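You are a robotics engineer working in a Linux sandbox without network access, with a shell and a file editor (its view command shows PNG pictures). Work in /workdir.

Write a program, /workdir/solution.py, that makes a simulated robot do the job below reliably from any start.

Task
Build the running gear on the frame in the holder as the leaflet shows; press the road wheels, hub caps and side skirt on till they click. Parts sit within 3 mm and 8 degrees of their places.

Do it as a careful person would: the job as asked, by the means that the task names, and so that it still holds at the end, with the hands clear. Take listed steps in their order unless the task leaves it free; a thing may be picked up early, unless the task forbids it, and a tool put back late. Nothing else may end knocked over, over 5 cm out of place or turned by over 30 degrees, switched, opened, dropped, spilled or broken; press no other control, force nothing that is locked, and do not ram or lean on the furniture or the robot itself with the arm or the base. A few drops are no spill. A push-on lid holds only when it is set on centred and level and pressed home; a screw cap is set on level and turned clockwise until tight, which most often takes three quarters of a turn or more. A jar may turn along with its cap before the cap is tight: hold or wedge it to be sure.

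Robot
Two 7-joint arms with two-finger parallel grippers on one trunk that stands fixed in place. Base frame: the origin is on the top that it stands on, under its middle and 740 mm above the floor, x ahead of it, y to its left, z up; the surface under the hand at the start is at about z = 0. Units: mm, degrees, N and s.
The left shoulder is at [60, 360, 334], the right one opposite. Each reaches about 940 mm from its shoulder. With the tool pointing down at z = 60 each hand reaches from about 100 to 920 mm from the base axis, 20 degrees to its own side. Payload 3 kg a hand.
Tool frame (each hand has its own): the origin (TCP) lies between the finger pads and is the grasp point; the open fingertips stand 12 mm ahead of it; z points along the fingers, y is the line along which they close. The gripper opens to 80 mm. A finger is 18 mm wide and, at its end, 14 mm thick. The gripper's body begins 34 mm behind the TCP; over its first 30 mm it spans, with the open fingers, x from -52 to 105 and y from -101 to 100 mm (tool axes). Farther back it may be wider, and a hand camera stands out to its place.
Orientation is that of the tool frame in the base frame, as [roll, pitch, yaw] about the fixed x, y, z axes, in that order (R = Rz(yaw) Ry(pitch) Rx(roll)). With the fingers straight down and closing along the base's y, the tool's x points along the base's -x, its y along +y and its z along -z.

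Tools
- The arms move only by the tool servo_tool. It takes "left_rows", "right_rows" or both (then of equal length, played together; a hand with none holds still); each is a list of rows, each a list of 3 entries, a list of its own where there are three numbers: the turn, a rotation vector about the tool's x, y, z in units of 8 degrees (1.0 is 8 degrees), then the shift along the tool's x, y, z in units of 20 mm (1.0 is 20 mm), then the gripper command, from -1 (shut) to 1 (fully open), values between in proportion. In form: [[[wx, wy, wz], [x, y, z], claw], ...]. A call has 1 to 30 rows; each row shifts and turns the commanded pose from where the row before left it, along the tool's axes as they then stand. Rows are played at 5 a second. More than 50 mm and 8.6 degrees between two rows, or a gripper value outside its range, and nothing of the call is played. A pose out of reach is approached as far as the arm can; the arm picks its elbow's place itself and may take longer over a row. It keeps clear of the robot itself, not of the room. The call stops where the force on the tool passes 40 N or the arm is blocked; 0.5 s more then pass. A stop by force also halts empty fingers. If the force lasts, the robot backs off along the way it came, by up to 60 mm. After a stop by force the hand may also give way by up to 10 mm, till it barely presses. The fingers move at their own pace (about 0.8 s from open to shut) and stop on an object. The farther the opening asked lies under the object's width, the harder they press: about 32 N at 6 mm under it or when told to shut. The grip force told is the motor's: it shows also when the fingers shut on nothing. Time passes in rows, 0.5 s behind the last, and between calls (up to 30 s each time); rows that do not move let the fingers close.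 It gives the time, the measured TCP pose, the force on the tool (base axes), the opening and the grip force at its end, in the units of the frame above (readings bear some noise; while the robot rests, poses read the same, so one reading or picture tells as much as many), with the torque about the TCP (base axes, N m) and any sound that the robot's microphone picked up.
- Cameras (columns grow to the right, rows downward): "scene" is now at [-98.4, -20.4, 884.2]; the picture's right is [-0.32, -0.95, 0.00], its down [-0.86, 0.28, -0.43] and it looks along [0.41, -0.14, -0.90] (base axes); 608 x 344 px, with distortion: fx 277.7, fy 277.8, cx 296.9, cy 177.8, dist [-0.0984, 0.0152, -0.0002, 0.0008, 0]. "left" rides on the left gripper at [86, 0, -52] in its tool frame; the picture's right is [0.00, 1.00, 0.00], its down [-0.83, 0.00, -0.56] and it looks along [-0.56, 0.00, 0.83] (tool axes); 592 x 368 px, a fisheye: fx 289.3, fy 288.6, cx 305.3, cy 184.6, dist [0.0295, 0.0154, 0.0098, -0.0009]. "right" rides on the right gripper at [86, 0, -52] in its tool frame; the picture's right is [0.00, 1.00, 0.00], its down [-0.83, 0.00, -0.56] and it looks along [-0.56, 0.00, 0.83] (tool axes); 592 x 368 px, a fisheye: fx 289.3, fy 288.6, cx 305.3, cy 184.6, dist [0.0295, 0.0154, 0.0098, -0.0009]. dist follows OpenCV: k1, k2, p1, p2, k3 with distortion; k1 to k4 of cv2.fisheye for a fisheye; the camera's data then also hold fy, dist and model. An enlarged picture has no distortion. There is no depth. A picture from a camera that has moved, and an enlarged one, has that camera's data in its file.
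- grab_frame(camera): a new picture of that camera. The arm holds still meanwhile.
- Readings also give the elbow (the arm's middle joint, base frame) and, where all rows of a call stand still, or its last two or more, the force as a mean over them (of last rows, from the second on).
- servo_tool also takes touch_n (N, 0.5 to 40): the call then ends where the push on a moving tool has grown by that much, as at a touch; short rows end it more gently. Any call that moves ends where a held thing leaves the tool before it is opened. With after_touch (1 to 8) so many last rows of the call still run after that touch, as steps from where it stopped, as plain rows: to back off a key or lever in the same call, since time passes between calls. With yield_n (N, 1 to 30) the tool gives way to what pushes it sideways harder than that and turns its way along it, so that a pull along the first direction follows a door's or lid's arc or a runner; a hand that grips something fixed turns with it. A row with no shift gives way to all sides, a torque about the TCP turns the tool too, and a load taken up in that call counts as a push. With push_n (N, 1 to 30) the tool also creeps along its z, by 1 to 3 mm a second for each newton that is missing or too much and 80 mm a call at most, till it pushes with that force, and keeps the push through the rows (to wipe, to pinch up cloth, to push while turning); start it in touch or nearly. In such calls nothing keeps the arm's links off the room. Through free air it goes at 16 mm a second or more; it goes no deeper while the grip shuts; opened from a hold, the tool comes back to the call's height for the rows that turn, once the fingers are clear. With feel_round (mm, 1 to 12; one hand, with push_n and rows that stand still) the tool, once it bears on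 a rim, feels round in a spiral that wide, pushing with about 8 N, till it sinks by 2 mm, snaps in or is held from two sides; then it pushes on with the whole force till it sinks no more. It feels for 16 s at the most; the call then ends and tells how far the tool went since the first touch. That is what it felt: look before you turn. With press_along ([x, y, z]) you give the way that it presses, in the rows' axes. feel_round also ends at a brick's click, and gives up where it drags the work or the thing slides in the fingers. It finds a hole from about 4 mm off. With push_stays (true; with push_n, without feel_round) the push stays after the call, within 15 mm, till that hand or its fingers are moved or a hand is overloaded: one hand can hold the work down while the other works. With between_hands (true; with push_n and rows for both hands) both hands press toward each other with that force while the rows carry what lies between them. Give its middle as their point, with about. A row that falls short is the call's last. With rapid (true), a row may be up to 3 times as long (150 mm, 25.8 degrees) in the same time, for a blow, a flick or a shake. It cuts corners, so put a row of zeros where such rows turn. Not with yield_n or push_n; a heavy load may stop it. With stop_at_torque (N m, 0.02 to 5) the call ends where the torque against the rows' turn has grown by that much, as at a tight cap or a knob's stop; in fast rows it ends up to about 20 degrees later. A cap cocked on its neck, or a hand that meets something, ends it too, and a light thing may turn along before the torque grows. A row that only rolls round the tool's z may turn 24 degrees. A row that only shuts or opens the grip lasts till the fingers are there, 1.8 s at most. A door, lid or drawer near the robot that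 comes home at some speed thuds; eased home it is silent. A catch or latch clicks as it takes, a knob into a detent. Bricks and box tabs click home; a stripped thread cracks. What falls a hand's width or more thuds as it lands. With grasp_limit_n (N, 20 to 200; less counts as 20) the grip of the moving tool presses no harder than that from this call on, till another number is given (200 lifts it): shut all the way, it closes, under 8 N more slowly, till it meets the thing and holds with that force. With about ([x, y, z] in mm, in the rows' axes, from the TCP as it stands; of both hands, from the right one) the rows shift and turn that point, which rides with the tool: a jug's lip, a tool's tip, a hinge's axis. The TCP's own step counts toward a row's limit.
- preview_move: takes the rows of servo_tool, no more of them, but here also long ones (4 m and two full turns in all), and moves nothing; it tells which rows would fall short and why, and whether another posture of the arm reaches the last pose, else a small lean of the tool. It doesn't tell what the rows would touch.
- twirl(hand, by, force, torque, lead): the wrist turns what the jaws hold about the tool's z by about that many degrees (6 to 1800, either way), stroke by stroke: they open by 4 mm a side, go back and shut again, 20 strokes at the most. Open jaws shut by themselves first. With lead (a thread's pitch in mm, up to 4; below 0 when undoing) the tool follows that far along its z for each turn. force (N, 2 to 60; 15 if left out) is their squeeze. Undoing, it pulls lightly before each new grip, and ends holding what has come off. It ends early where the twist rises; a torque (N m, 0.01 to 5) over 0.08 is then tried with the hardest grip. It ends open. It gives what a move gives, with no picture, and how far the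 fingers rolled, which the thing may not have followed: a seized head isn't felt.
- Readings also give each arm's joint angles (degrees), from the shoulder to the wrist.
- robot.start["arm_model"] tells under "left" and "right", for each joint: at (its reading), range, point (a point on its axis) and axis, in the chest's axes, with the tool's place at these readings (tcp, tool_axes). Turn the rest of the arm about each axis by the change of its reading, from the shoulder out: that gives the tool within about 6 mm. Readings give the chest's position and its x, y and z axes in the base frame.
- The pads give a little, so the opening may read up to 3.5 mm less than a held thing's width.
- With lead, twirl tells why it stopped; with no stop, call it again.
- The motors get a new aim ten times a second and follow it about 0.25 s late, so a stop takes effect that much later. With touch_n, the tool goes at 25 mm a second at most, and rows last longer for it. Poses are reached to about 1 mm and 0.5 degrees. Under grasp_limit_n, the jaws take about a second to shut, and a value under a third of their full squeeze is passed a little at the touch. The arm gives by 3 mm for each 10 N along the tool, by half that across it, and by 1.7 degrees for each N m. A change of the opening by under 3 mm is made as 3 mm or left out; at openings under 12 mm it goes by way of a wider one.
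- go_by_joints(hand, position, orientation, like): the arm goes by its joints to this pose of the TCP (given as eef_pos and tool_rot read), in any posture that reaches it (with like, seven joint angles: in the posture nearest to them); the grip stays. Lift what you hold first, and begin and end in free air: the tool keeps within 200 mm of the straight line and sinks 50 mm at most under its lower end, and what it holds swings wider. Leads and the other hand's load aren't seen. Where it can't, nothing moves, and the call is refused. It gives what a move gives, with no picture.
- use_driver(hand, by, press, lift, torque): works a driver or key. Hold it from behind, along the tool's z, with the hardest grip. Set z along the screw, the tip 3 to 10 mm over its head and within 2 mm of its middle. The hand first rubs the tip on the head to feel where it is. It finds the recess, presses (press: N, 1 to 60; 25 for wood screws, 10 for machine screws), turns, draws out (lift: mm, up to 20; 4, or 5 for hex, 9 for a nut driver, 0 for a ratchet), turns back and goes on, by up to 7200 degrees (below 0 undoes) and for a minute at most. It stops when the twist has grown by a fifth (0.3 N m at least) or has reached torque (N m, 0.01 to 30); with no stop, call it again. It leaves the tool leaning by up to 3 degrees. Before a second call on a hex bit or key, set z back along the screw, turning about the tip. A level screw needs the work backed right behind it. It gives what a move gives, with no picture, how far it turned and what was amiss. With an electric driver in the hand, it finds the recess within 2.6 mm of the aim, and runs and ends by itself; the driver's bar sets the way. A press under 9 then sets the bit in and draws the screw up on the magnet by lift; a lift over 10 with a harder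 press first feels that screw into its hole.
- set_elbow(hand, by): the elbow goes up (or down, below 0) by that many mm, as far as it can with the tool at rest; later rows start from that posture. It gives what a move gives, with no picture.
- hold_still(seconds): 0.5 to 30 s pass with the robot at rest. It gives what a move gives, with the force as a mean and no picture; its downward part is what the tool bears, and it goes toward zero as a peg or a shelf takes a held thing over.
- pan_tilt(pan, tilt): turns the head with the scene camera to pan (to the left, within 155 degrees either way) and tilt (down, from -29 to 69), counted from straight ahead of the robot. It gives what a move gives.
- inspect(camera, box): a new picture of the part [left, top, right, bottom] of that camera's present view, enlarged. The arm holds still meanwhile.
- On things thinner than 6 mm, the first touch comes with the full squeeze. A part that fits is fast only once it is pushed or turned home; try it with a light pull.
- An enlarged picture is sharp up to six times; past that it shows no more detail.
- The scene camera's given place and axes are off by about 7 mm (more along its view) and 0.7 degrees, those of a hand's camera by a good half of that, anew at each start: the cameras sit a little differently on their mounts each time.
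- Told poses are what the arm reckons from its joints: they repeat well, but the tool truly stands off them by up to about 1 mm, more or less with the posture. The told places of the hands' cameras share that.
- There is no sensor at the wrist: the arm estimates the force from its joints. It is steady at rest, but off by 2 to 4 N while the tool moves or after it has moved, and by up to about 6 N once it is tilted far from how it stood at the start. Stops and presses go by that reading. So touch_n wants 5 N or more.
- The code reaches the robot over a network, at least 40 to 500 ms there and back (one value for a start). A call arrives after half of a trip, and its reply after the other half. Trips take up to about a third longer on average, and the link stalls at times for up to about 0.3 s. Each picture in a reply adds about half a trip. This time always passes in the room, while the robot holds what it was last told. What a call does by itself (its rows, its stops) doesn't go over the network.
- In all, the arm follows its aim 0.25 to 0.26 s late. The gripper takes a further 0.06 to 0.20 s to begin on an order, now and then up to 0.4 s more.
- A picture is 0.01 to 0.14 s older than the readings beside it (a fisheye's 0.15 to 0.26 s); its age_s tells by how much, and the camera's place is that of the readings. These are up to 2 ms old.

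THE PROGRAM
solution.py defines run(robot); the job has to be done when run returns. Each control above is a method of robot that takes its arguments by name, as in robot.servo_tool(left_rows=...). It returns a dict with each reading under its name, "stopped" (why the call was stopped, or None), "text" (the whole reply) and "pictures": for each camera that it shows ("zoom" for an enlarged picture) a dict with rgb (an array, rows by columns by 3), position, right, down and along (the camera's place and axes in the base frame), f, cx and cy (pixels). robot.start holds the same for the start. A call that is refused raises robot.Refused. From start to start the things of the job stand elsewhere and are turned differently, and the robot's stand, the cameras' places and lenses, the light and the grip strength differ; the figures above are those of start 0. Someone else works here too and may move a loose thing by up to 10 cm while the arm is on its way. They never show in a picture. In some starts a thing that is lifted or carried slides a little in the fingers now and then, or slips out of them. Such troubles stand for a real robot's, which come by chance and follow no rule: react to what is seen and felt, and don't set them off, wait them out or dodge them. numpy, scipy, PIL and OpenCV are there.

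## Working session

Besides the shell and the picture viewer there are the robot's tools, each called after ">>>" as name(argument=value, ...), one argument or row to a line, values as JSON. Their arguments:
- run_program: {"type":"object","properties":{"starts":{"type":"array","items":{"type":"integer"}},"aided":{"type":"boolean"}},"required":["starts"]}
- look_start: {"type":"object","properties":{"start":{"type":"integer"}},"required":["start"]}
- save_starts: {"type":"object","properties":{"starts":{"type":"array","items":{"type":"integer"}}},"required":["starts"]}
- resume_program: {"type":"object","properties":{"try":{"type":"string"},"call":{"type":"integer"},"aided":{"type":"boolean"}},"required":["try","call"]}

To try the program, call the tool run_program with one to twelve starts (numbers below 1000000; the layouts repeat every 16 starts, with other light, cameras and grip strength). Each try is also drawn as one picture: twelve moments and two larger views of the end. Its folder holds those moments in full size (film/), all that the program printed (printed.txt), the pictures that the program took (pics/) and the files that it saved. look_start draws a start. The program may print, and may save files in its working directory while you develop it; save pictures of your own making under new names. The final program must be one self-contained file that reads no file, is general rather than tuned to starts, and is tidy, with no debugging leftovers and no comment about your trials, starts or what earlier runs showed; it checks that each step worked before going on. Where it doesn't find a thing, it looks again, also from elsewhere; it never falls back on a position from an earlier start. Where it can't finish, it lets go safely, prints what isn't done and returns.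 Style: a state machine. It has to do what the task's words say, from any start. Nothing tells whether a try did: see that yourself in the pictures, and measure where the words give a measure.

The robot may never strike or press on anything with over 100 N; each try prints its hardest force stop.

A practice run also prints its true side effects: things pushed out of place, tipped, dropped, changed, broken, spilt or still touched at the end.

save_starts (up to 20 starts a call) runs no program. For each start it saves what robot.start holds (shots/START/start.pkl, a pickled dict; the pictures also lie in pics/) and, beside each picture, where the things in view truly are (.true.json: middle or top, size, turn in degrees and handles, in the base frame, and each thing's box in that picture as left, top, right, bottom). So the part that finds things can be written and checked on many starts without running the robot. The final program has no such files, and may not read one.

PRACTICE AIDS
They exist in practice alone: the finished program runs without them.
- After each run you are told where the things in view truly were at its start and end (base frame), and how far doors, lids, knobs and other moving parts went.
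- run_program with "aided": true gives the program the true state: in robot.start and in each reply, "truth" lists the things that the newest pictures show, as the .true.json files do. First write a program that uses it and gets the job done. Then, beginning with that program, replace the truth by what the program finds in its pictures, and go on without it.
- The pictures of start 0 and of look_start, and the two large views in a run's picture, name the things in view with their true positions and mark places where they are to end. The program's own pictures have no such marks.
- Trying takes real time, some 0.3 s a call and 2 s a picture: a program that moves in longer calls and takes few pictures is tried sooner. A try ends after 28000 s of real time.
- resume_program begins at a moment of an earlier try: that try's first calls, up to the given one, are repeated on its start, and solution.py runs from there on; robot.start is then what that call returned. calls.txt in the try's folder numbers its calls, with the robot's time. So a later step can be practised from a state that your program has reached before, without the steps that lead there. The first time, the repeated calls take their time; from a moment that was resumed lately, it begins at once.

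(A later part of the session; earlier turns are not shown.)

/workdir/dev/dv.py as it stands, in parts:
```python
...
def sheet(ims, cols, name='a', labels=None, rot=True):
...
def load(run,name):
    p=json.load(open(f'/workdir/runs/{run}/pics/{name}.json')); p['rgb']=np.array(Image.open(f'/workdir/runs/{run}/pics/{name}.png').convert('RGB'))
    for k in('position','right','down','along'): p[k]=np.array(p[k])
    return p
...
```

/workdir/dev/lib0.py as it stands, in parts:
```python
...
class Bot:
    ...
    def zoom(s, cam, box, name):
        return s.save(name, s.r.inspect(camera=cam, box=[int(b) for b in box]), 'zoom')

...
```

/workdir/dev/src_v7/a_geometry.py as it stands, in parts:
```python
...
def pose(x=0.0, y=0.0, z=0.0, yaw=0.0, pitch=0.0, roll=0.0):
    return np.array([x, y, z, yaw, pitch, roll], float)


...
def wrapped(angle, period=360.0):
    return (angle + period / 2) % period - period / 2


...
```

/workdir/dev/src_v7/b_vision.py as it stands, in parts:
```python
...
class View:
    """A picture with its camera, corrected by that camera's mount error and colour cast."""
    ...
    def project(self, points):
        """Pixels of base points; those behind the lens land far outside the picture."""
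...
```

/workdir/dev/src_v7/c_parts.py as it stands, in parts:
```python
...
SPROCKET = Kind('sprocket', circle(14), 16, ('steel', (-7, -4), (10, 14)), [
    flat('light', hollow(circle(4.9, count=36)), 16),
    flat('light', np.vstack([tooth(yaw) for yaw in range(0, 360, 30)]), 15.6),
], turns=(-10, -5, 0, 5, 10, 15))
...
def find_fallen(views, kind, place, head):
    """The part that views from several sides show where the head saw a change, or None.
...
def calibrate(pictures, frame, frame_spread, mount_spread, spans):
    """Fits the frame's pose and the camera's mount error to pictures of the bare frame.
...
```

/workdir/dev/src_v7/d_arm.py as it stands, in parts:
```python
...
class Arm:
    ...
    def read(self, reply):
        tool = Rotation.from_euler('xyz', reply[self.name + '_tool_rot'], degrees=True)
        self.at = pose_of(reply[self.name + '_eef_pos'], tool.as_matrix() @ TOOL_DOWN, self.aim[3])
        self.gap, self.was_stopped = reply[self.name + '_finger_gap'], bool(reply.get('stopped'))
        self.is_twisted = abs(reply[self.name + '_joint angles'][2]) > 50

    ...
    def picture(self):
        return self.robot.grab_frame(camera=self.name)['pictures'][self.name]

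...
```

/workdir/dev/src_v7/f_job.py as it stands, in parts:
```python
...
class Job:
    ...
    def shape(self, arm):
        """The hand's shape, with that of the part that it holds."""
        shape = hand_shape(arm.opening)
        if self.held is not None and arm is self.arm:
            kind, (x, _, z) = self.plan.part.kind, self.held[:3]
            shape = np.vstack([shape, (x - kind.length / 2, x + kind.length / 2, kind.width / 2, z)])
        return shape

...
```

>>> run_program(
  starts=[9600,9601,9602,9603,9604,9605,9606,9607,9608,9609,9610,9611],
)

```text
start 9600: the program ran to its end; ended at 666 s after 369 calls; force stops 0; side effects: none; picture: runs/054_start9600/film.png
truly, at the start (base frame, mm): smooth idler middle [336.0, 248.0, 14.0], turned -92.0 degrees; toothed sprocket middle [428.0, -461.0, 14.0], turned -76.0 degrees; moulded track middle [244.0, -63.0, 11.0], turned 88.0 degrees; big road wheel middle [213.0, 180.0, 14.0], turned -92.0 degrees; big road wheel middle [293.0, 177.0, 14.0], turned -92.0 degrees; big road wheel middle [373.0, 175.0, 14.0], turned -92.0 degrees; big road wheel middle [294.0, -419.0, 14.0], turned -76.0 degrees; big road wheel middle [372.0, -401.0, 14.0], turned -76.0 degrees; big road wheel middle [450.0, -382.0, 14.0], turned -76.0 degrees; hub cap middle [256.0, 251.0, 11.0], turned -92.0 degrees; hub cap middle [350.0, -480.0, 11.0], turned -76.0 degrees; side skirt middle [487.0, -78.0, 6.0], turned -83.0 degrees; leaflet middle [643.0, -85.0, 133.0], turned -89.0 degrees; track side frame middle [380.0, -110.0, 25.0], turned -90.0 degrees; blue kitting tray middle [294.0, 213.0, 7.0], turned -92.0 degrees; blue kitting tray middle [380.0, -435.0, 7.0], turned -76.0 degrees
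truly, at the end (base frame, mm): smooth idler middle [381.0, 29.0, 23.0], turned -92.0 degrees; toothed sprocket middle [382.0, -249.0, 23.0], turned -77.0 degrees; moulded track middle [375.0, -110.0, 23.0], turned -90.0 degrees; big road wheel middle [369.0, -170.0, 23.0], turned -92.0 degrees; big road wheel middle [369.0, -50.0, 23.0], turned -92.0 degrees; big road wheel middle [369.0, -90.0, 23.0], turned -92.0 degrees; big road wheel middle [369.0, -210.0, 23.0], turned -138.0 degrees; big road wheel middle [369.0, -10.0, 23.0], turned -60.0 degrees; big road wheel middle [369.0, -130.0, 23.0], turned -76.0 degrees; hub cap middle [381.0, -249.0, 37.0], turned -93.0 degrees; hub cap middle [381.0, 29.0, 37.0], turned -76.0 degrees; side skirt middle [400.0, -110.0, 38.0], turned -90.0 degrees; blue kitting tray middle [380.0, -435.0, 7.0], turned -76.0 degrees
The running gear is complete.

start 9601: the program ran to its end; ended at 589 s after 338 calls; force stops 0; side effects: none; picture: runs/054_start9601/film.png
truly, at the start (base frame, mm): smooth idler middle [423.0, 333.0, 14.0], turned -86.0 degrees; toothed sprocket middle [464.0, -362.0, 14.0], turned -85.0 degrees; moulded track middle [184.0, 42.0, 9.0], turned 93.0 degrees; big road wheel middle [308.0, 254.0, 14.0], turned -86.0 degrees; big road wheel middle [388.0, 259.0, 14.0], turned -86.0 degrees; big road wheel middle [467.0, 264.0, 14.0], turned -86.0 degrees; big road wheel middle [338.0, -301.0, 14.0], turned -85.0 degrees; big road wheel middle [417.0, -294.0, 14.0], turned -85.0 degrees; big road wheel middle [497.0, -287.0, 14.0], turned -85.0 degrees; hub cap middle [343.0, 328.0, 11.0], turned -86.0 degrees; hub cap middle [384.0, -369.0, 11.0], turned -85.0 degrees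; side skirt middle [501.0, 15.0, 6.0], turned 98.0 degrees; leaflet middle [650.0, 10.0, 133.0], turned -91.0 degrees; track side frame middle [380.0, -10.0, 25.0], turned -90.0 degrees; blue kitting tray middle [385.0, 295.0, 7.0], turned -86.0 degrees; blue kitting tray middle [421.0, -330.0, 7.0], turned -85.0 degrees
truly, at the end (base frame, mm): smooth idler middle [381.0, 129.0, 23.0], turned -86.0 degrees; toothed sprocket middle [381.0, -148.0, 23.0], turned -80.0 degrees; moulded track middle [374.0, -10.0, 23.0], turned -90.0 degrees; big road wheel middle [369.0, -110.0, 23.0], turned -102.0 degrees; big road wheel middle [369.0, 10.0, 23.0], turned -86.0 degrees; big road wheel middle [369.0, 50.0, 23.0], turned -86.0 degrees; big road wheel middle [369.0, -70.0, 23.0], turned -84.0 degrees; big road wheel middle [369.0, 90.0, 23.0], turned -69.0 degrees; big road wheel middle [369.0, -30.0, 23.0], turned -84.0 degrees; hub cap middle [381.0, 129.0, 37.0], turned -86.0 degrees; hub cap middle [381.0, -149.0, 37.0], turned -84.0 degrees; side skirt middle [400.0, -10.0, 38.0], turned -90.0 degrees; blue kitting tray middle [421.0, -330.0, 7.0], turned -85.0 degrees
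The running gear is complete.

start 9602: the program ran to its end; ended at 575 s after 333 calls; force stops 0; side effects: none; picture: runs/054_start9602/film.png
truly, at the start (base frame, mm): smooth idler middle [398.0, 272.0, 14.0], turned -112.0 degrees; toothed sprocket middle [515.0, -436.0, 14.0], turned -87.0 degrees; moulded track middle [132.0, -104.0, 9.0], turned -97.0 degrees; big road wheel middle [259.0, 250.0, 14.0], turned -112.0 degrees; big road wheel middle [334.0, 220.0, 14.0], turned -112.0 degrees; big road wheel middle [408.0, 191.0, 14.0], turned -112.0 degrees; big road wheel middle [391.0, -370.0, 14.0], turned -87.0 degrees; big road wheel middle [471.0, -366.0, 14.0], turned -87.0 degrees; big road wheel middle [551.0, -362.0, 14.0], turned -87.0 degrees; hub cap middle [323.0, 302.0, 11.0], turned -112.0 degrees; hub cap middle [435.0, -440.0, 11.0], turned -87.0 degrees; side skirt middle [465.0, -63.0, 6.0], turned -82.0 degrees; leaflet middle [648.0, -59.0, 133.0], turned -92.0 degrees; track side frame middle [380.0, -60.0, 25.0], turned -90.0 degrees; blue kitting tray middle [347.0, 254.0, 7.0], turned -112.0 degrees; blue kitting tray middle [473.0, -402.0, 7.0], turned -87.0 degrees
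truly, at the end (base frame, mm): smooth idler middle [381.0, 79.0, 23.0], turned -112.0 degrees; toothed sprocket middle [380.0, -199.0, 23.0], turned -80.0 degrees; moulded track middle [373.0, -60.0, 23.0], turned -90.0 degrees; big road wheel middle [369.0, -160.0, 23.0], turned -124.0 degrees; big road wheel middle [369.0, -40.0, 23.0], turned -111.0 degrees; big road wheel middle [369.0, 0.0, 23.0], turned -110.0 degrees; big road wheel middle [369.0, 40.0, 23.0], turned -71.0 degrees; big road wheel middle [369.0, -80.0, 23.0], turned -87.0 degrees; big road wheel middle [369.0, -120.0, 23.0], turned -88.0 degrees; hub cap middle [380.0, -199.0, 37.0], turned -99.0 degrees; hub cap middle [381.0, 79.0, 37.0], turned -84.0 degrees; side skirt middle [400.0, -60.0, 38.0], turned -90.0 degrees
The running gear is complete.

start 9603: the program ran to its end; ended at 562 s after 341 calls; force stops 0; side effects: none; picture: runs/054_start9603/film.png
truly, at the start (base frame, mm): smooth idler middle [466.0, 369.0, 14.0], turned -82.0 degrees; toothed sprocket middle [420.0, -396.0, 14.0], turned -86.0 degrees; moulded track middle [130.0, -7.0, 9.0], turned -81.0 degrees; big road wheel middle [357.0, 282.0, 14.0], turned -82.0 degrees; big road wheel middle [436.0, 293.0, 14.0], turned -82.0 degrees; big road wheel middle [515.0, 303.0, 14.0], turned -82.0 degrees; big road wheel middle [295.0, -332.0, 14.0], turned -86.0 degrees; big road wheel middle [375.0, -327.0, 14.0], turned -86.0 degrees; big road wheel middle [455.0, -322.0, 14.0], turned -86.0 degrees; hub cap middle [387.0, 359.0, 11.0], turned -82.0 degrees; hub cap middle [340.0, -401.0, 11.0], turned -86.0 degrees; side skirt middle [284.0, 13.0, 6.0], turned -84.0 degrees; leaflet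 middle [644.0, -17.0, 133.0], turned -89.0 degrees; blue kitting tray middle [431.0, 328.0, 7.0], turned -82.0 degrees; track side frame middle [380.0, -10.0, 25.0], turned -90.0 degrees; blue kitting tray middle [378.0, -363.0, 7.0], turned -86.0 degrees
truly, at the end (base frame, mm): smooth idler middle [382.0, 129.0, 23.0], turned -82.0 degrees; toothed sprocket middle [381.0, -149.0, 23.0], turned -80.0 degrees; moulded track middle [375.0, -11.0, 23.0], turned -90.0 degrees; big road wheel middle [369.0, 10.0, 23.0], turned -82.0 degrees; big road wheel middle [369.0, 50.0, 23.0], turned -79.0 degrees; big road wheel middle [369.0, 90.0, 23.0], turned -56.0 degrees; big road wheel middle [369.0, -110.0, 23.0], turned -102.0 degrees; big road wheel middle [369.0, -30.0, 23.0], turned -86.0 degrees; big road wheel middle [369.0, -70.0, 23.0], turned -86.0 degrees; hub cap middle [381.0, 129.0, 37.0], turned -78.0 degrees; hub cap middle [381.0, -149.0, 37.0], turned -103.0 degrees; side skirt middle [400.0, -10.0, 38.0], turned -90.0 degrees; blue kitting tray middle [378.0, -363.0, 7.0], turned -86.0 degrees
The running gear is complete.

start 9604: the program ran to its end; ended at 552 s after 343 calls; force stops 0; side effects: none; picture: runs/054_start9604/film.png
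truly, at the start (base frame, mm): smooth idler middle [317.0, 344.0, 14.0], turned -70.0 degrees; toothed sprocket middle [482.0, -399.0, 14.0], turned -96.0 degrees; moulded track middle [199.0, -12.0, 10.0], turned 113.0 degrees; big road wheel middle [230.0, 235.0, 14.0], turned -70.0 degrees; big road wheel middle [305.0, 263.0, 14.0], turned -70.0 degrees; big road wheel middle [380.0, 291.0, 14.0], turned -70.0 degrees; big road wheel middle [370.0, -316.0, 14.0], turned -96.0 degrees; big road wheel middle [450.0, -324.0, 14.0], turned -96.0 degrees; big road wheel middle [529.0, -332.0, 14.0], turned -96.0 degrees; hub cap middle [242.0, 316.0, 11.0], turned -70.0 degrees; hub cap middle [403.0, -391.0, 11.0], turned -96.0 degrees; side skirt middle [497.0, 62.0, 6.0], turned -95.0 degrees; leaflet middle [648.0, -10.0, 133.0], turned -90.0 degrees; track side frame middle [380.0, -10.0, 25.0], turned -90.0 degrees; blue kitting tray middle [292.0, 297.0, 7.0], turned -70.0 degrees
truly, at the end (base frame, mm): smooth idler middle [381.0, 128.0, 23.0], turned -70.0 degrees; toothed sprocket middle [380.0, -149.0, 23.0], turned -95.0 degrees; moulded track middle [373.0, -11.0, 23.0], turned -91.0 degrees; big road wheel middle [368.0, -70.0, 23.0], turned -71.0 degrees; big road wheel middle [368.0, -110.0, 23.0], turned -101.0 degrees; big road wheel middle [368.0, 10.0, 23.0], turned -70.0 degrees; big road wheel middle [368.0, 50.0, 23.0], turned -96.0 degrees; big road wheel middle [368.0, 90.0, 23.0], turned -81.0 degrees; big road wheel middle [368.0, -30.0, 23.0], turned -96.0 degrees; hub cap middle [380.0, -149.0, 37.0], turned -114.0 degrees; hub cap middle [380.0, 129.0, 37.0], turned -96.0 degrees; side skirt middle [399.0, -10.0, 38.0], turned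 -90.0 degrees; blue kitting tray middle [446.0, -360.0, 7.0], turned -96.0 degrees
The running gear is complete.

start 9605: the program ran to its end; ended at 531 s after 343 calls; force stops 0; side effects: none; picture: runs/054_start9605/film.png
truly, at the start (base frame, mm): smooth idler middle [444.0, 389.0, 14.0], turned -92.0 degrees; toothed sprocket middle [364.0, -421.0, 14.0], turned -120.0 degrees; moulded track middle [231.0, -29.0, 11.0], turned -76.0 degrees; big road wheel middle [322.0, 321.0, 14.0], turned -92.0 degrees; big road wheel middle [402.0, 318.0, 14.0], turned -92.0 degrees; big road wheel middle [482.0, 315.0, 14.0], turned -92.0 degrees; big road wheel middle [296.0, -298.0, 14.0], turned -120.0 degrees; big road wheel middle [365.0, -338.0, 14.0], turned -120.0 degrees; big road wheel middle [435.0, -379.0, 14.0], turned -120.0 degrees; hub cap middle [364.0, 392.0, 11.0], turned -92.0 degrees; side skirt middle [464.0, -3.0, 6.0], turned -84.0 degrees; leaflet middle [644.0, -6.0, 133.0], turned -91.0 degrees; blue kitting tray middle [403.0, 354.0, 7.0], turned -92.0 degrees; track side frame middle [380.0, -10.0, 25.0], turned -90.0 degrees
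truly, at the end (base frame, mm): smooth idler middle [381.0, 129.0, 23.0], turned -92.0 degrees; toothed sprocket middle [382.0, -149.0, 23.0], turned -110.0 degrees; moulded track middle [375.0, -10.0, 23.0], turned -90.0 degrees; big road wheel middle [369.0, -110.0, 23.0], turned -108.0 degrees; big road wheel middle [369.0, 10.0, 23.0], turned -92.0 degrees; big road wheel middle [369.0, 50.0, 23.0], turned -98.0 degrees; big road wheel middle [369.0, -70.0, 23.0], turned -105.0 degrees; big road wheel middle [369.0, 90.0, 23.0], turned -118.0 degrees; big road wheel middle [369.0, -30.0, 23.0], turned -120.0 degrees; hub cap middle [381.0, 129.0, 37.0], turned -92.0 degrees; hub cap middle [381.0, -149.0, 37.0], turned -145.0 degrees; side skirt middle [400.0, -10.0, 38.0], turned -90.0 degrees; blue kitting tray middle [403.0, 354.0, 7.0], turned -92.0 degrees; blue kitting tray middle [347.0, -370.0, 7.0], turned -120.0 degrees
The running gear is complete.

start 9606: the program ran to its end; ended at 546 s after 349 calls; force stops 0; side effects: none; picture: runs/054_start9606/film.png
truly, at the start (base frame, mm): smooth idler middle [454.0, 385.0, 14.0], turned -74.0 degrees; toothed sprocket middle [371.0, -367.0, 14.0], turned -91.0 degrees; moulded track middle [202.0, 4.0, 10.0], turned 90.0 degrees; big road wheel middle [359.0, 283.0, 14.0], turned -74.0 degrees; big road wheel middle [436.0, 305.0, 14.0], turned -74.0 degrees; big road wheel middle [513.0, 326.0, 14.0], turned -74.0 degrees; big road wheel middle [253.0, -293.0, 14.0], turned -91.0 degrees; big road wheel middle [333.0, -294.0, 14.0], turned -91.0 degrees; big road wheel middle [413.0, -296.0, 14.0], turned -91.0 degrees; hub cap middle [377.0, 363.0, 11.0], turned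 -74.0 degrees; side skirt middle [510.0, -26.0, 6.0], turned -92.0 degrees; leaflet middle [648.0, -10.0, 133.0], turned -90.0 degrees; blue kitting tray middle [426.0, 339.0, 7.0], turned -74.0 degrees; track side frame middle [380.0, -10.0, 25.0], turned -90.0 degrees
truly, at the end (base frame, mm): smooth idler middle [381.0, 129.0, 23.0], turned -74.0 degrees; toothed sprocket middle [381.0, -149.0, 23.0], turned -96.0 degrees; moulded track middle [374.0, -10.0, 23.0], turned -90.0 degrees; big road wheel middle [369.0, 10.0, 23.0], turned -74.0 degrees; big road wheel middle [369.0, 50.0, 23.0], turned -75.0 degrees; big road wheel middle [369.0, 90.0, 23.0], turned -59.0 degrees; big road wheel middle [369.0, -110.0, 23.0], turned -77.0 degrees; big road wheel middle [369.0, -70.0, 23.0], turned -91.0 degrees; big road wheel middle [369.0, -30.0, 23.0], turned -112.0 degrees; hub cap middle [381.0, 129.0, 37.0], turned -75.0 degrees; hub cap middle [381.0, -149.0, 37.0], turned -93.0 degrees; side skirt middle [400.0, -10.0, 38.0], turned -90.0 degrees; blue kitting tray middle [426.0, 339.0, 7.0], turned -74.0 degrees
The running gear is complete.

start 9607: the program ran to its end; ended at 521 s after 345 calls; force stops 0; side effects: none; picture: runs/054_start9607/film.png
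truly, at the start (base frame, mm): smooth idler middle [537.0, 396.0, 14.0], turned -99.0 degrees; toothed sprocket middle [336.0, -332.0, 14.0], turned -98.0 degrees; moulded track middle [238.0, -9.0, 11.0], turned 104.0 degrees; big road wheel middle [408.0, 344.0, 14.0], turned -99.0 degrees; big road wheel middle [487.0, 331.0, 14.0], turned -99.0 degrees; big road wheel middle [566.0, 319.0, 14.0], turned -99.0 degrees; big road wheel middle [226.0, -245.0, 14.0], turned -98.0 degrees; big road wheel middle [305.0, -255.0, 14.0], turned -98.0 degrees; big road wheel middle [385.0, -266.0, 14.0], turned -98.0 degrees; hub cap middle [458.0, 409.0, 11.0], turned -99.0 degrees; hub cap middle [256.0, -321.0, 11.0], turned -98.0 degrees; side skirt middle [484.0, 39.0, 6.0], turned -83.0 degrees; leaflet middle [639.0, -16.0, 133.0], turned -90.0 degrees; track side frame middle [380.0, 40.0, 25.0], turned -90.0 degrees; blue kitting tray middle [492.0, 367.0, 7.0], turned -99.0 degrees
truly, at the end (base frame, mm): smooth idler middle [382.0, 179.0, 23.0], turned -100.0 degrees; toothed sprocket middle [382.0, -99.0, 23.0], turned -97.0 degrees; moulded track middle [375.0, 40.0, 23.0], turned -90.0 degrees; big road wheel middle [369.0, 60.0, 23.0], turned -99.0 degrees; big road wheel middle [369.0, 100.0, 23.0], turned -99.0 degrees; big road wheel middle [369.0, 140.0, 23.0], turned -83.0 degrees; big road wheel middle [369.0, -60.0, 23.0], turned -115.0 degrees; big road wheel middle [369.0, -20.0, 23.0], turned -99.0 degrees; big road wheel middle [369.0, 20.0, 23.0], turned -98.0 degrees; hub cap middle [381.0, 179.0, 37.0], turned -101.0 degrees; hub cap middle [381.0, -99.0, 37.0], turned -70.0 degrees; side skirt middle [400.0, 40.0, 38.0], turned -90.0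 degrees
The running gear is complete.

start 9608: the program ran to its end; ended at 986 s after 468 calls; force stops 0; side effects: none; picture: runs/054_start9608/film.png
truly, at the start (base frame, mm): smooth idler middle [340.0, 373.0, 14.0], turned -83.0 degrees; toothed sprocket middle [324.0, -377.0, 14.0], turned -101.0 degrees; moulded track middle [233.0, 3.0, 11.0], turned -92.0 degrees; big road wheel middle [229.0, 287.0, 14.0], turned -83.0 degrees; big road wheel middle [309.0, 297.0, 14.0], turned -83.0 degrees; big road wheel middle [388.0, 307.0, 14.0], turned -83.0 degrees; big road wheel middle [221.0, -283.0, 14.0], turned -101.0 degrees; big road wheel middle [299.0, -298.0, 14.0], turned -101.0 degrees; big road wheel middle [378.0, -314.0, 14.0], turned -101.0 degrees; hub cap middle [260.0, 364.0, 11.0], turned -83.0 degrees; side skirt middle [478.0, 73.0, 6.0], turned -94.0 degrees; leaflet middle [642.0, -16.0, 133.0], turned -92.0 degrees; track side frame middle [380.0, -10.0, 25.0], turned -90.0 degrees; red tape gun middle [158.0, 704.0, 29.0], turned 10.0 degrees; blue kitting tray middle [304.0, 333.0, 7.0], turned -83.0 degrees
truly, at the end (base frame, mm): smooth idler middle [340.0, 373.0, 14.0], turned -83.0 degrees; toothed sprocket middle [527.0, -481.0, 8.0], turned -174.0 degrees; moulded track middle [233.0, 3.0, 11.0], turned -92.0 degrees; big road wheel middle [368.0, -110.0, 23.0], turned -128.0 degrees; big road wheel middle [369.0, 90.0, 23.0], turned -67.0 degrees; big road wheel middle [369.0, 10.0, 23.0], turned -80.0 degrees; big road wheel middle [368.0, -70.0, 23.0], turned -75.0 degrees; big road wheel middle [368.0, -30.0, 23.0], turned -106.0 degrees; big road wheel middle [369.0, 50.0, 23.0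], turned -135.0 degrees; hub cap middle [246.0, -361.0, 11.0], turned -101.0 degrees; side skirt middle [478.0, 73.0, 6.0], turned -94.0 degrees
Not done: sprocket, idler, front hub cap, rear hub cap, track, side skirt

start 9609: the program ran to its end; ended at 670 s after 396 calls; force stops 1, the hardest at 40 N; side effects: none; picture: runs/054_start9609/film.png
truly, at the start (base frame, mm): smooth idler middle [357.0, 362.0, 14.0], turned -69.0 degrees; toothed sprocket middle [408.0, -406.0, 14.0], turned -92.0 degrees; moulded track middle [230.0, -55.0, 11.0], turned -92.0 degrees; big road wheel middle [271.0, 251.0, 14.0], turned -69.0 degrees; big road wheel middle [346.0, 280.0, 14.0], turned -69.0 degrees; big road wheel middle [420.0, 309.0, 14.0], turned -69.0 degrees; big road wheel middle [291.0, -330.0, 14.0], turned -92.0 degrees; big road wheel middle [371.0, -333.0, 14.0], turned -92.0 degrees; big road wheel middle [451.0, -335.0, 14.0], turned -92.0 degrees; hub cap middle [282.0, 332.0, 11.0], turned -69.0 degrees; hub cap middle [328.0, -403.0, 11.0], turned -92.0 degrees; side skirt middle [495.0, 37.0, 6.0], turned 88.0 degrees; leaflet middle [650.0, -41.0, 133.0], turned -90.0 degrees; blue kitting tray middle [332.0, 313.0, 7.0], turned -69.0 degrees; track side frame middle [380.0, -10.0, 25.0], turned -90.0 degrees; red tape gun middle [158.0, 704.0, 29.0], turned 10.0 degrees
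truly, at the end (base frame, mm): smooth idler middle [381.0, 129.0, 23.0], turned -69.0 degrees; toothed sprocket middle [382.0, -149.0, 23.0], turned -96.0 degrees; moulded track middle [374.0, -10.0, 23.0], turned -90.0 degrees; big road wheel middle [369.0, -70.0, 23.0], turned -70.0 degrees; big road wheel middle [370.0, 50.0, 23.0], turned -69.0 degrees; big road wheel middle [370.0, 90.0, 23.0], turned -14.0 degrees; big road wheel middle [369.0, -110.0, 23.0], turned -108.0 degrees; big road wheel middle [370.0, 10.0, 23.0], turned -92.0 degrees; big road wheel middle [369.0, -30.0, 23.0], turned -92.0 degrees; hub cap middle [382.0, 129.0, 37.0], turned -75.0 degrees; hub cap middle [381.0, -149.0, 37.0], turned -122.0 degrees; side skirt middle [400.0, -10.0, 38.0], turned -90.0 degrees; blue kitting tray middle [370.0, -369.0, 7.0], turned -92.0 degrees
The running gear is complete.

start 9610: the program ran to its end; ended at 648 s after 357 calls; force stops 0; side effects: none; picture: runs/054_start9610/film.png
truly, at the start (base frame, mm): smooth idler middle [437.0, 356.0, 14.0], turned -100.0 degrees; toothed sprocket middle [315.0, -369.0, 14.0], turned -93.0 degrees; moulded track middle [120.0, 72.0, 9.0], turned 85.0 degrees; big road wheel middle [306.0, 307.0, 14.0], turned -100.0 degrees; big road wheel middle [385.0, 292.0, 14.0], turned -100.0 degrees; big road wheel middle [463.0, 278.0, 14.0], turned -100.0 degrees; big road wheel middle [199.0, -290.0, 14.0], turned -93.0 degrees; big road wheel middle [279.0, -295.0, 14.0], turned -93.0 degrees; big road wheel middle [359.0, -299.0, 14.0], turned -93.0 degrees; hub cap middle [358.0, 370.0, 11.0], turned -100.0 degrees; hub cap middle [235.0, -364.0, 11.0], turned -93.0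 degrees; side skirt middle [427.0, -96.0, 6.0], turned 104.0 degrees; leaflet middle [597.0, -30.0, 133.0], turned -92.0 degrees; blue kitting tray middle [391.0, 327.0, 7.0], turned -100.0 degrees; track side frame middle [330.0, -10.0, 25.0], turned -90.0 degrees; red tape gun middle [108.0, 704.0, 29.0], turned 10.0 degrees
truly, at the end (base frame, mm): smooth idler middle [331.0, 129.0, 23.0], turned -71.0 degrees; toothed sprocket middle [331.0, -148.0, 23.0], turned -95.0 degrees; moulded track middle [324.0, -9.0, 23.0], turned -91.0 degrees; big road wheel middle [319.0, -70.0, 23.0], turned -103.0 degrees; big road wheel middle [319.0, 50.0, 23.0], turned -103.0 degrees; big road wheel middle [319.0, 90.0, 23.0], turned -87.0 degrees; big road wheel middle [319.0, -110.0, 23.0], turned -50.0 degrees; big road wheel middle [319.0, -30.0, 23.0], turned -94.0 degrees; big road wheel middle [319.0, 10.0, 23.0], turned -94.0 degrees; hub cap middle [331.0, 129.0, 37.0], turned -104.0 degrees; hub cap middle [331.0, -149.0, 37.0], turned -35.0 degrees; side skirt middle [350.0, -10.0, 38.0], turned -90.0 degrees; blue kitting tray middle [391.0, 327.0, 7.0], turned -100.0 degrees
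The running gear is complete.

start 9611: the program ran to its end; ended at 548 s after 341 calls; force stops 0; side effects: none; picture: runs/054_start9611/film.png
truly, at the start (base frame, mm): smooth idler middle [395.0, 376.0, 14.0], turned -85.0 degrees; toothed sprocket middle [443.0, -406.0, 14.0], turned -101.0 degrees; moulded track middle [191.0, 50.0, 10.0], turned -88.0 degrees; big road wheel middle [281.0, 294.0, 14.0], turned -85.0 degrees; big road wheel middle [361.0, 301.0, 14.0], turned -85.0 degrees; big road wheel middle [441.0, 307.0, 14.0], turned -85.0 degrees; big road wheel middle [340.0, -312.0, 14.0], turned -101.0 degrees; big road wheel middle [418.0, -327.0, 14.0], turned -101.0 degrees; big road wheel middle [497.0, -343.0, 14.0], turned -101.0 degrees; hub cap middle [315.0, 369.0, 11.0], turned -85.0 degrees; hub cap middle [365.0, -390.0, 11.0], turned -101.0 degrees; side skirt middle [488.0, -75.0, 6.0], turned -93.0 degrees; leaflet middle [639.0, 7.0, 133.0], turned -92.0 degrees; blue kitting tray middle [358.0, 336.0, 7.0], turned -85.0 degrees; track side frame middle [380.0, -10.0, 25.0], turned -90.0 degrees
truly, at the end (base frame, mm): smooth idler middle [382.0, 129.0, 23.0], turned -85.0 degrees; toothed sprocket middle [381.0, -149.0, 23.0], turned -96.0 degrees; moulded track middle [374.0, -9.0, 23.0], turned -90.0 degrees; big road wheel middle [369.0, -110.0, 23.0], turned -101.0 degrees; big road wheel middle [369.0, 10.0, 23.0], turned -85.0 degrees; big road wheel middle [369.0, 50.0, 23.0], turned -85.0 degrees; big road wheel middle [369.0, -70.0, 23.0], turned -103.0 degrees; big road wheel middle [369.0, 90.0, 23.0], turned -87.0 degrees; big road wheel middle [369.0, -30.0, 23.0], turned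 -103.0 degrees; hub cap middle [381.0, -149.0, 37.0], turned -76.0 degrees; hub cap middle [382.0, 129.0, 37.0], turned -118.0 degrees; side skirt middle [400.0, -10.0, 38.0], turned -90.0 degrees; blue kitting tray middle [411.0, -363.0, 7.0], turned -101.0 degrees; blue kitting tray middle [358.0, 336.0, 7.0], turned -85.0 degrees
The running gear is complete.
```

```bash
cd /workdir; r=runs/054_start9608; ls $r; ls $r/pics | wc -l; cat $r/printed.txt; head -3 $r/calls.txt | cut -c1-300; grep -n -iE "left the tool|thud|limit" $r/calls.txt | cut -c1-250 | head; grep -n -iE "limit" runs/054_start9609/calls.txt | cut -c1-250
```

```text
calls.txt
film
film.png
pics
printed.txt
solution.py
210
Not done: sprocket, idler, front hub cap, rear hub cap, track, side skirt
1 0.8 s servo_tool
2 3.1 s go_by_joints
3 4.1 s servo_tool
```

View /workdir/runs/054_start9608/film.png

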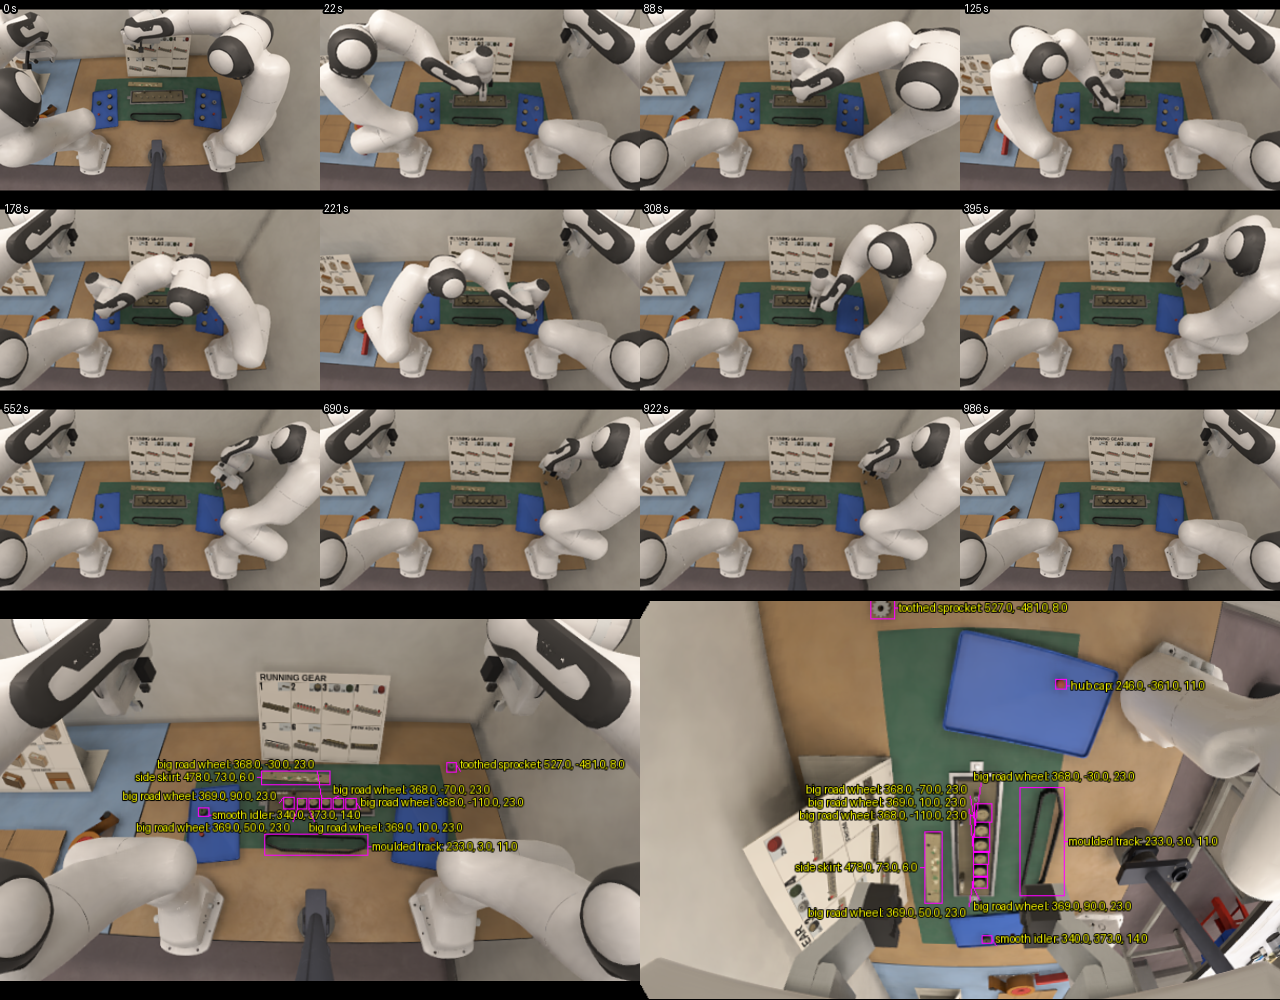

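```bash
cd /workdir; r=runs/054_start9608; cat dev/dv.py; awk '$2>255' $r/calls.txt | awk '{printf "%s:%s:%s ", $1,int($2),substr($4,1,4)}' | cut -c1-3500; echo; ls $r/pics | grep png | tr '\n' ' '
```

```text
# offline helpers
import pickle, json, glob, os, sys, time
from PIL import Image, ImageDraw
for f in sorted(glob.glob('/workdir/dev/src/[a-e]_*.py')): exec(compile(open(f).read(), f, 'exec'))
np.set_printoptions(suppress=True, precision=2, linewidth=200)
def pk(path):
    return list(pickle.load(open(path,'rb'))['pictures'].values())[0]
def draw(view, edges, at, scale=1, box=None, reach=.5):
    im = cv2.resize(view.picture['rgb'], None, fx=scale, fy=scale, interpolation=cv2.INTER_CUBIC)
    allp=[]
    for t in tracings(view, edges, at):
        t.follow(at, reach); m=t.misfit(at)
        for p, tr, mm in zip(t.pixels(at), t.trust, m):
            q=(p+.5)*scale-.5; allp.append(q)
            cv2.circle(im, (int(round(q[0]*16)), int(round(q[1]*16))), 20, (0,255,0) if tr>.5 and abs(mm)<2.5 else (255,0,0), -1, cv2.LINE_AA, 4)
    if box and allp:
        c=(np.min(allp,0)+np.max(allp,0))/2
        im=cv2.getRectSubPix(im,(box,box),(float(round(c[0])),float(round(c[1]))))
    return im
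def sheet(ims, cols, name='a', labels=None, rot=True):
    h=max(i.shape[0] for i in ims); w=max(i.shape[1] for i in ims)
    M=np.zeros(((len(ims)+cols-1)//cols*h, cols*w, 3), np.uint8)
    for k,i in enumerate(ims):
        if i.ndim==2: i=np.dstack([i]*3)
        i=np.ascontiguousarray(i[::-1,::-1] if rot else i)
        if labels: cv2.putText(i,labels[k],(3,14),cv2.FONT_HERSHEY_SIMPLEX,.45,(255,255,0),1,cv2.LINE_AA)
        M[k//cols*h:k//cols*h+i.shape[0], k%cols*w:k%cols*w+i.shape[1]]=i
    Image.fromarray(M).save(f'/workdir/pics/{name}.png')
def load(run,name):
    p=json.load(open(f'/workdir/runs/{run}/pics/{name}.json')); p['rgb']=np.array(Image.open(f'/workdir/runs/{run}/pics/{name}.png').convert('RGB'))
    for k in('position','right','down','along'): p[k]=np.array(p[k])
    return p
def cal(run): return pickle.load(open(f'/workdir/runs/{run}/cal.pkl','rb'))
def hand_of(p):
    # hand pose from a hand camera's wide picture
    y=p['right']; a=p['along']; d=p['down']; ang=np.arctan2(.56,.83)
    zt=np.cos(ang)*a-np.sin(ang)*d; xt=np.cross(y,zt)
    return p['position']-86*xt+52*zt, np.column_stack([-xt,y,-zt])
126:255:serv 127:259:serv 128:259:insp 129:260:serv 130:261:serv 131:262:serv 132:263:serv 133:264:serv 134:265:serv 135:267:serv 136:270:serv 137:271:serv 138:272:serv 139:273:serv 140:274:serv 141:275:serv 142:276:grab 143:278:serv 144:280:go_b 145:280:prev 146:286:serv 147:286:grab 148:287:prev 149:288:serv 150:289:serv 151:290:serv 152:292:serv 153:293:serv 154:297:serv 155:298:insp 156:299:serv 157:300:serv 158:301:serv 159:302:serv 160:308:serv 161:310:serv 162:312:serv 163:312:serv 164:314:serv 165:316:serv 166:317:serv 167:317:grab 168:319:serv 169:321:go_b 170:321:prev 171:327:serv 172:327:grab 173:328:prev 174:329:serv 175:330:serv 176:331:serv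 177:333:serv 178:334:serv 179:336:serv 180:337:serv 181:339:serv 182:340:serv 183:343:serv 184:345:go_b 185:345:insp 186:345:insp 187:346:insp 188:350:serv 189:350:insp 190:354:serv 191:354:insp 192:357:serv 193:357:insp 194:373:prev 195:380:serv 196:381:serv 197:382:serv 198:384:serv 199:385:serv 200:387:serv 201:388:serv 202:395:serv 203:397:serv 204:400:serv 205:402:serv 206:403:serv 207:404:serv 208:405:serv 209:406:serv 210:410:serv 211:412:go_b 212:413:insp 213:413:insp 214:413:insp 215:417:serv 216:418:insp 217:421:serv 218:421:insp 219:425:serv 220:425:insp 221:437:prev 222:440:serv 223:441:serv 224:442:serv 225:445:serv 226:446:serv 227:451:serv 228:455:serv 229:457:serv 230:458:serv 231:459:serv 232:461:serv 233:462:serv 234:467:serv 235:469:go_b 236:469:insp 237:469:insp 238:470:insp 239:474:serv 240:474:insp 241:478:serv 242:478:insp 243:482:serv 244:482:insp 245:494:prev 246:499:serv 247:500:serv 248:501:serv 249:503:serv 250:505:serv 251:510:serv 252:513:serv 253:515:serv 254:515:serv 255:516:serv 256:518:serv 257:519:serv 258:523:serv 259:525:go_b 260:525:insp 261:525:insp 262:526:insp 263:530:serv 264:530:insp 265:534:serv 266:534:insp 267:537:serv 268:537:insp 269:545:prev 270:548:serv 271:549:serv 272:550:serv 273:551:serv 274:554:serv 275:556:serv 276:561:serv 277:565:serv 278:567:serv 279:568:serv 280:569:serv 281:570:serv 282:571:serv 283:576:serv 284:579:go_b 285:579:insp 286:579:insp 287:579:insp 288:584:serv 289:584:insp 290:587:serv 291:588:insp 292:591:serv 293:591:insp 294:601:prev 295:604:serv 296:605:serv 297:606:serv 298:609:serv 299:610:serv 300:612:serv 301:614:serv 302:616:serv 303:617:serv 304:618:serv 305:619:serv 306:620:serv 307:624:serv 308:626:go_b 309:626:insp 310:627:insp 311:627:insp 312:632:serv 313:632:insp 314:635:serv 315:635:insp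 316:639:serv 317:639:insp 318:648:prev 319:653:serv 320:654:serv 321:655:serv 322:656:serv 323:658:serv 324:660:serv 325:663:serv 326:665:serv 327:667:serv 328:668:serv 329:669:serv 330:670:serv 331:671:serv 332:675:serv 333:677:go_b 334:677:insp 335:677:insp 336:677:insp 337:682:serv 338:682:insp 339:686:serv 340:686:insp 341:689:serv 342:690:insp 343:698:prev 344:701:serv 345:702:serv 346:703:serv 347:705:serv 348:706:serv 349:709:serv 350:711:serv 351:713:serv 352:714:serv 353:715:serv 354:716:serv 355:717:serv 356:721:serv 357:723:go_b 358:724:insp 359:724:insp 360:724:insp 361:729:serv 362:729:insp 363:732:serv 364:732:insp 365:736:serv 366:736:insp 367:744:prev 368:751:serv 369:754:serv 370:755:serv 371:756:serv 372:758:serv 373:759:serv 374:766:serv 375:769:serv 376:773:serv 377:775:serv 378:776:serv 379:777:serv 380:779:serv 381:780:serv 382:785:serv 383:787:go_b 384:787:insp 385:787:insp 386:788:insp 387:792:serv 388:793:insp 389:796:serv 390:796:insp 391:800:serv 392:800:insp 393:808:prev 394:812:serv 395

000_left.png 000_right.png 000_scene.png 007_scene.png 008_zoom.png 011_left.png 013_left.png 019_left.png 025_right.png 030_right.png 033_right.png 037_zoom.png 038_zoom.png 039_zoom.png 043_left.png 052_zoom.png 062_left.png 068_right.png 078_zoom.png 090_right.png 096_right.png 104_zoom.png 115_right.png 121_left.png 130_zoom.png 141_left.png 145_left.png 153_zoom.png 169_left.png 174_right.png 183_zoom.png 196_right.png 202_left.png 216_zoom.png 217_zoom.png 218_zoom.png 220_zoom.png 222_zoom.png 224_zoom.png 245_zoom.png 246_zoom.png 247_zoom.png 250_zoom.png 252_zoom.png 254_zoom.png 272_zoom.png 273_zoom.png 274_zoom.png 276_zoom.png 278_zoom.png 280_zoom.png 298_zoom.png 299_zoom.png 300_zoom.png 302_zoom.png 304_zoom.png 306_zoom.png 324_zoom.png 325_zoom.png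 326_zoom.png 329_zoom.png 331_zoom.png 333_zoom.png 350_zoom.png 351_zoom.png 352_zoom.png 354_zoom.png 356_zoom.png 358_zoom.png 376_zoom.png 377_zoom.png 378_zoom.png 380_zoom.png 382_zoom.png 385_zoom.png 401_zoom.png 402_zoom.png 403_zoom.png 406_zoom.png 408_zoom.png 410_zoom.png 429_zoom.png 430_zoom.png 431_zoom.png 433_zoom.png 435_zoom.png 437_zoom.png 454_zoom.png 455_zoom.png 456_zoom.png 458_zoom.png 460_zoom.png 462_zoom.png 479_zoom.png 480_zoom.png 481_zoom.png 483_zoom.png 485_zoom.png 487_zoom.png 504_zoom.png 505_zoom.png 506_zoom.png 508_zoom.png 510_zoom.png 512_zoom.png 
```

```bash
cd /workdir; cat > dev/t40.py <<'E'
exec(open('/workdir/dev/dv.py').read())
run='054_start9608'
pics=[load(run,f'{n:03d}_right') for n in (25,30,33)]
frame,mount,cast,worth=calibrate(pics,pose(380,-10,0),(30,30,.5,3,0,0),(5,5,8,.5,.5,.5),[8,20])
print(frame,mount,cast,worth)
pickle.dump((frame,mount,cast),open('/tmp/c9608.pkl','wb'))
names=sorted(os.path.basename(f)[:-4] for f in glob.glob(f'/workdir/runs/{run}/pics/*zoom.png') if int(os.path.basename(f)[:3])>215)
names=[n for n in names if load(run,n)['position'][2]<500]
ims=[];lab=[]
for i in range(0,len(names),3):
    for n in names[i:i+3]:
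        p=load(run,n); h,w=p['rgb'].shape[:2]
        ims.append(cv2.resize(p['rgb'],(213,160),interpolation=cv2.INTER_AREA)); lab.append(n)
sheet(ims,6,labels=lab,rot=False)
E
python3 dev/t40.py
```

```text
[380.79  -8.81  -0.03   0.06   0.     0.  ] [ 2.58  1.37 -7.67  0.27 -0.55 -0.16] [ 0.07 -0.11] 0.9011592249980862
```

View /workdir/pics/a.png

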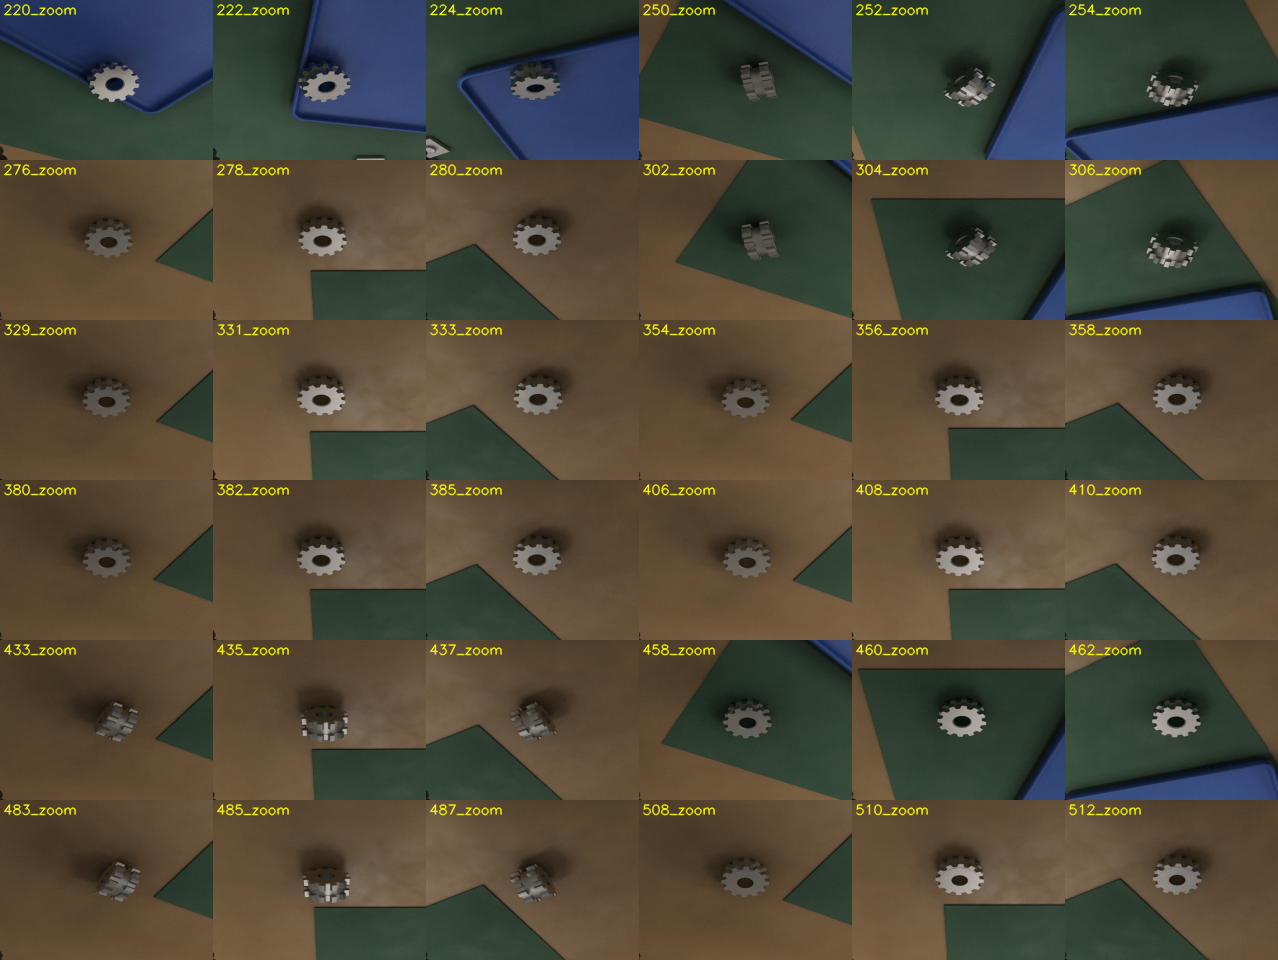

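```bash
cd /workdir; cat > dev/t41.py <<'E'
exec(open('/workdir/dev/dv.py').read())
run='054_start9608'
frame,mount,cast=pickle.load(open('/tmp/c9608.pkl','rb'))
names=sorted(os.path.basename(f)[:-4] for f in glob.glob(f'/workdir/runs/{run}/pics/*zoom.png') if int(os.path.basename(f)[:3])>215)
names=[n for n in names if load(run,n)['position'][2]<500]
head=View(load(run,'007_scene'))
ims=[];lab=[];out=[]
for i in range(0,len(names),3):
    vs=[View(load(run,n),mount,cast) for n in names[i:i+3]]
    c=np.mean([v.origin+v.axes[2]*(10-v.origin[2])/v.axes[2][2] for v in vs],0)
    p=find_fallen(vs,SPROCKET,pose(c[0],c[1],2),head)
    print(names[i],None if p is None else (p.at,p.tilt))
    out.append((names[i:i+3],p.at,p.tilt))
    if abs(wrapped(p.tilt,180))<40:
        for n,v in zip(names[i:i+3],vs):
            q=v.project(p.at[:3]+(0,0,16))
            im=cv2.getRectSubPix(v.picture['rgb'],(210,210),(float(q[0]),float(q[1])))
            ims.append(im); lab.append(n[:3]+f' {p.tilt:.0f}')
pickle.dump(out,open('/tmp/f9608.pkl','wb'))
print(vs[0].size)
sheet(ims,6,labels=lab,rot=False)
E
python3 dev/t41.py
```

```text
220_zoom (array([ 418.8 , -319.56,    9.23,  164.19,   -0.  ,    0.  ]), np.float64(-155.17279442332654))
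250_zoom (array([ 453.85, -380.34,    8.19,  133.08,   -0.  ,    0.  ]), np.float64(-86.68226863768459))
276_zoom (array([ 530.18, -486.43,    0.95,    0.  ,    0.  ,    0.  ]), np.float64(180.0))
302_zoom (array([ 482.55, -410.17,    8.25,  133.98,   -0.  ,    0.  ]), np.float64(-87.18952632221603))
329_zoom (array([ 530.46, -488.59,    0.79,    0.  ,    0.  ,    0.  ]), np.float64(180.0))
354_zoom (array([ 530.75, -484.42,    0.6 ,    0.  ,    0.  ,    0.  ]), np.float64(180.0))
380_zoom (array([ 530.4 , -485.73,    0.58,    0.  ,    0.  ,    0.  ]), np.float64(180.0))
406_zoom (array([ 530.31, -485.24,    0.56,    0.  ,   -0.  ,    0.  ]), np.float64(180.0))
433_zoom (array([ 530.13, -481.91,    6.12,   91.52,    0.  ,    0.  ]), np.float64(87.42320321820728))
458_zoom (array([ 481.2 , -408.32,    2.13,    0.  ,    0.  ,    0.  ]), np.float64(180.0))
483_zoom (array([ 530.48, -478.35,    6.7 ,   90.23,   -0.  ,    0.  ]), np.float64(-91.76560038507533))
508_zoom (array([ 527.54, -480.1 ,    0.57,    0.  ,    0.  ,    0.  ]), np.float64(0.0))
[592 592]
```

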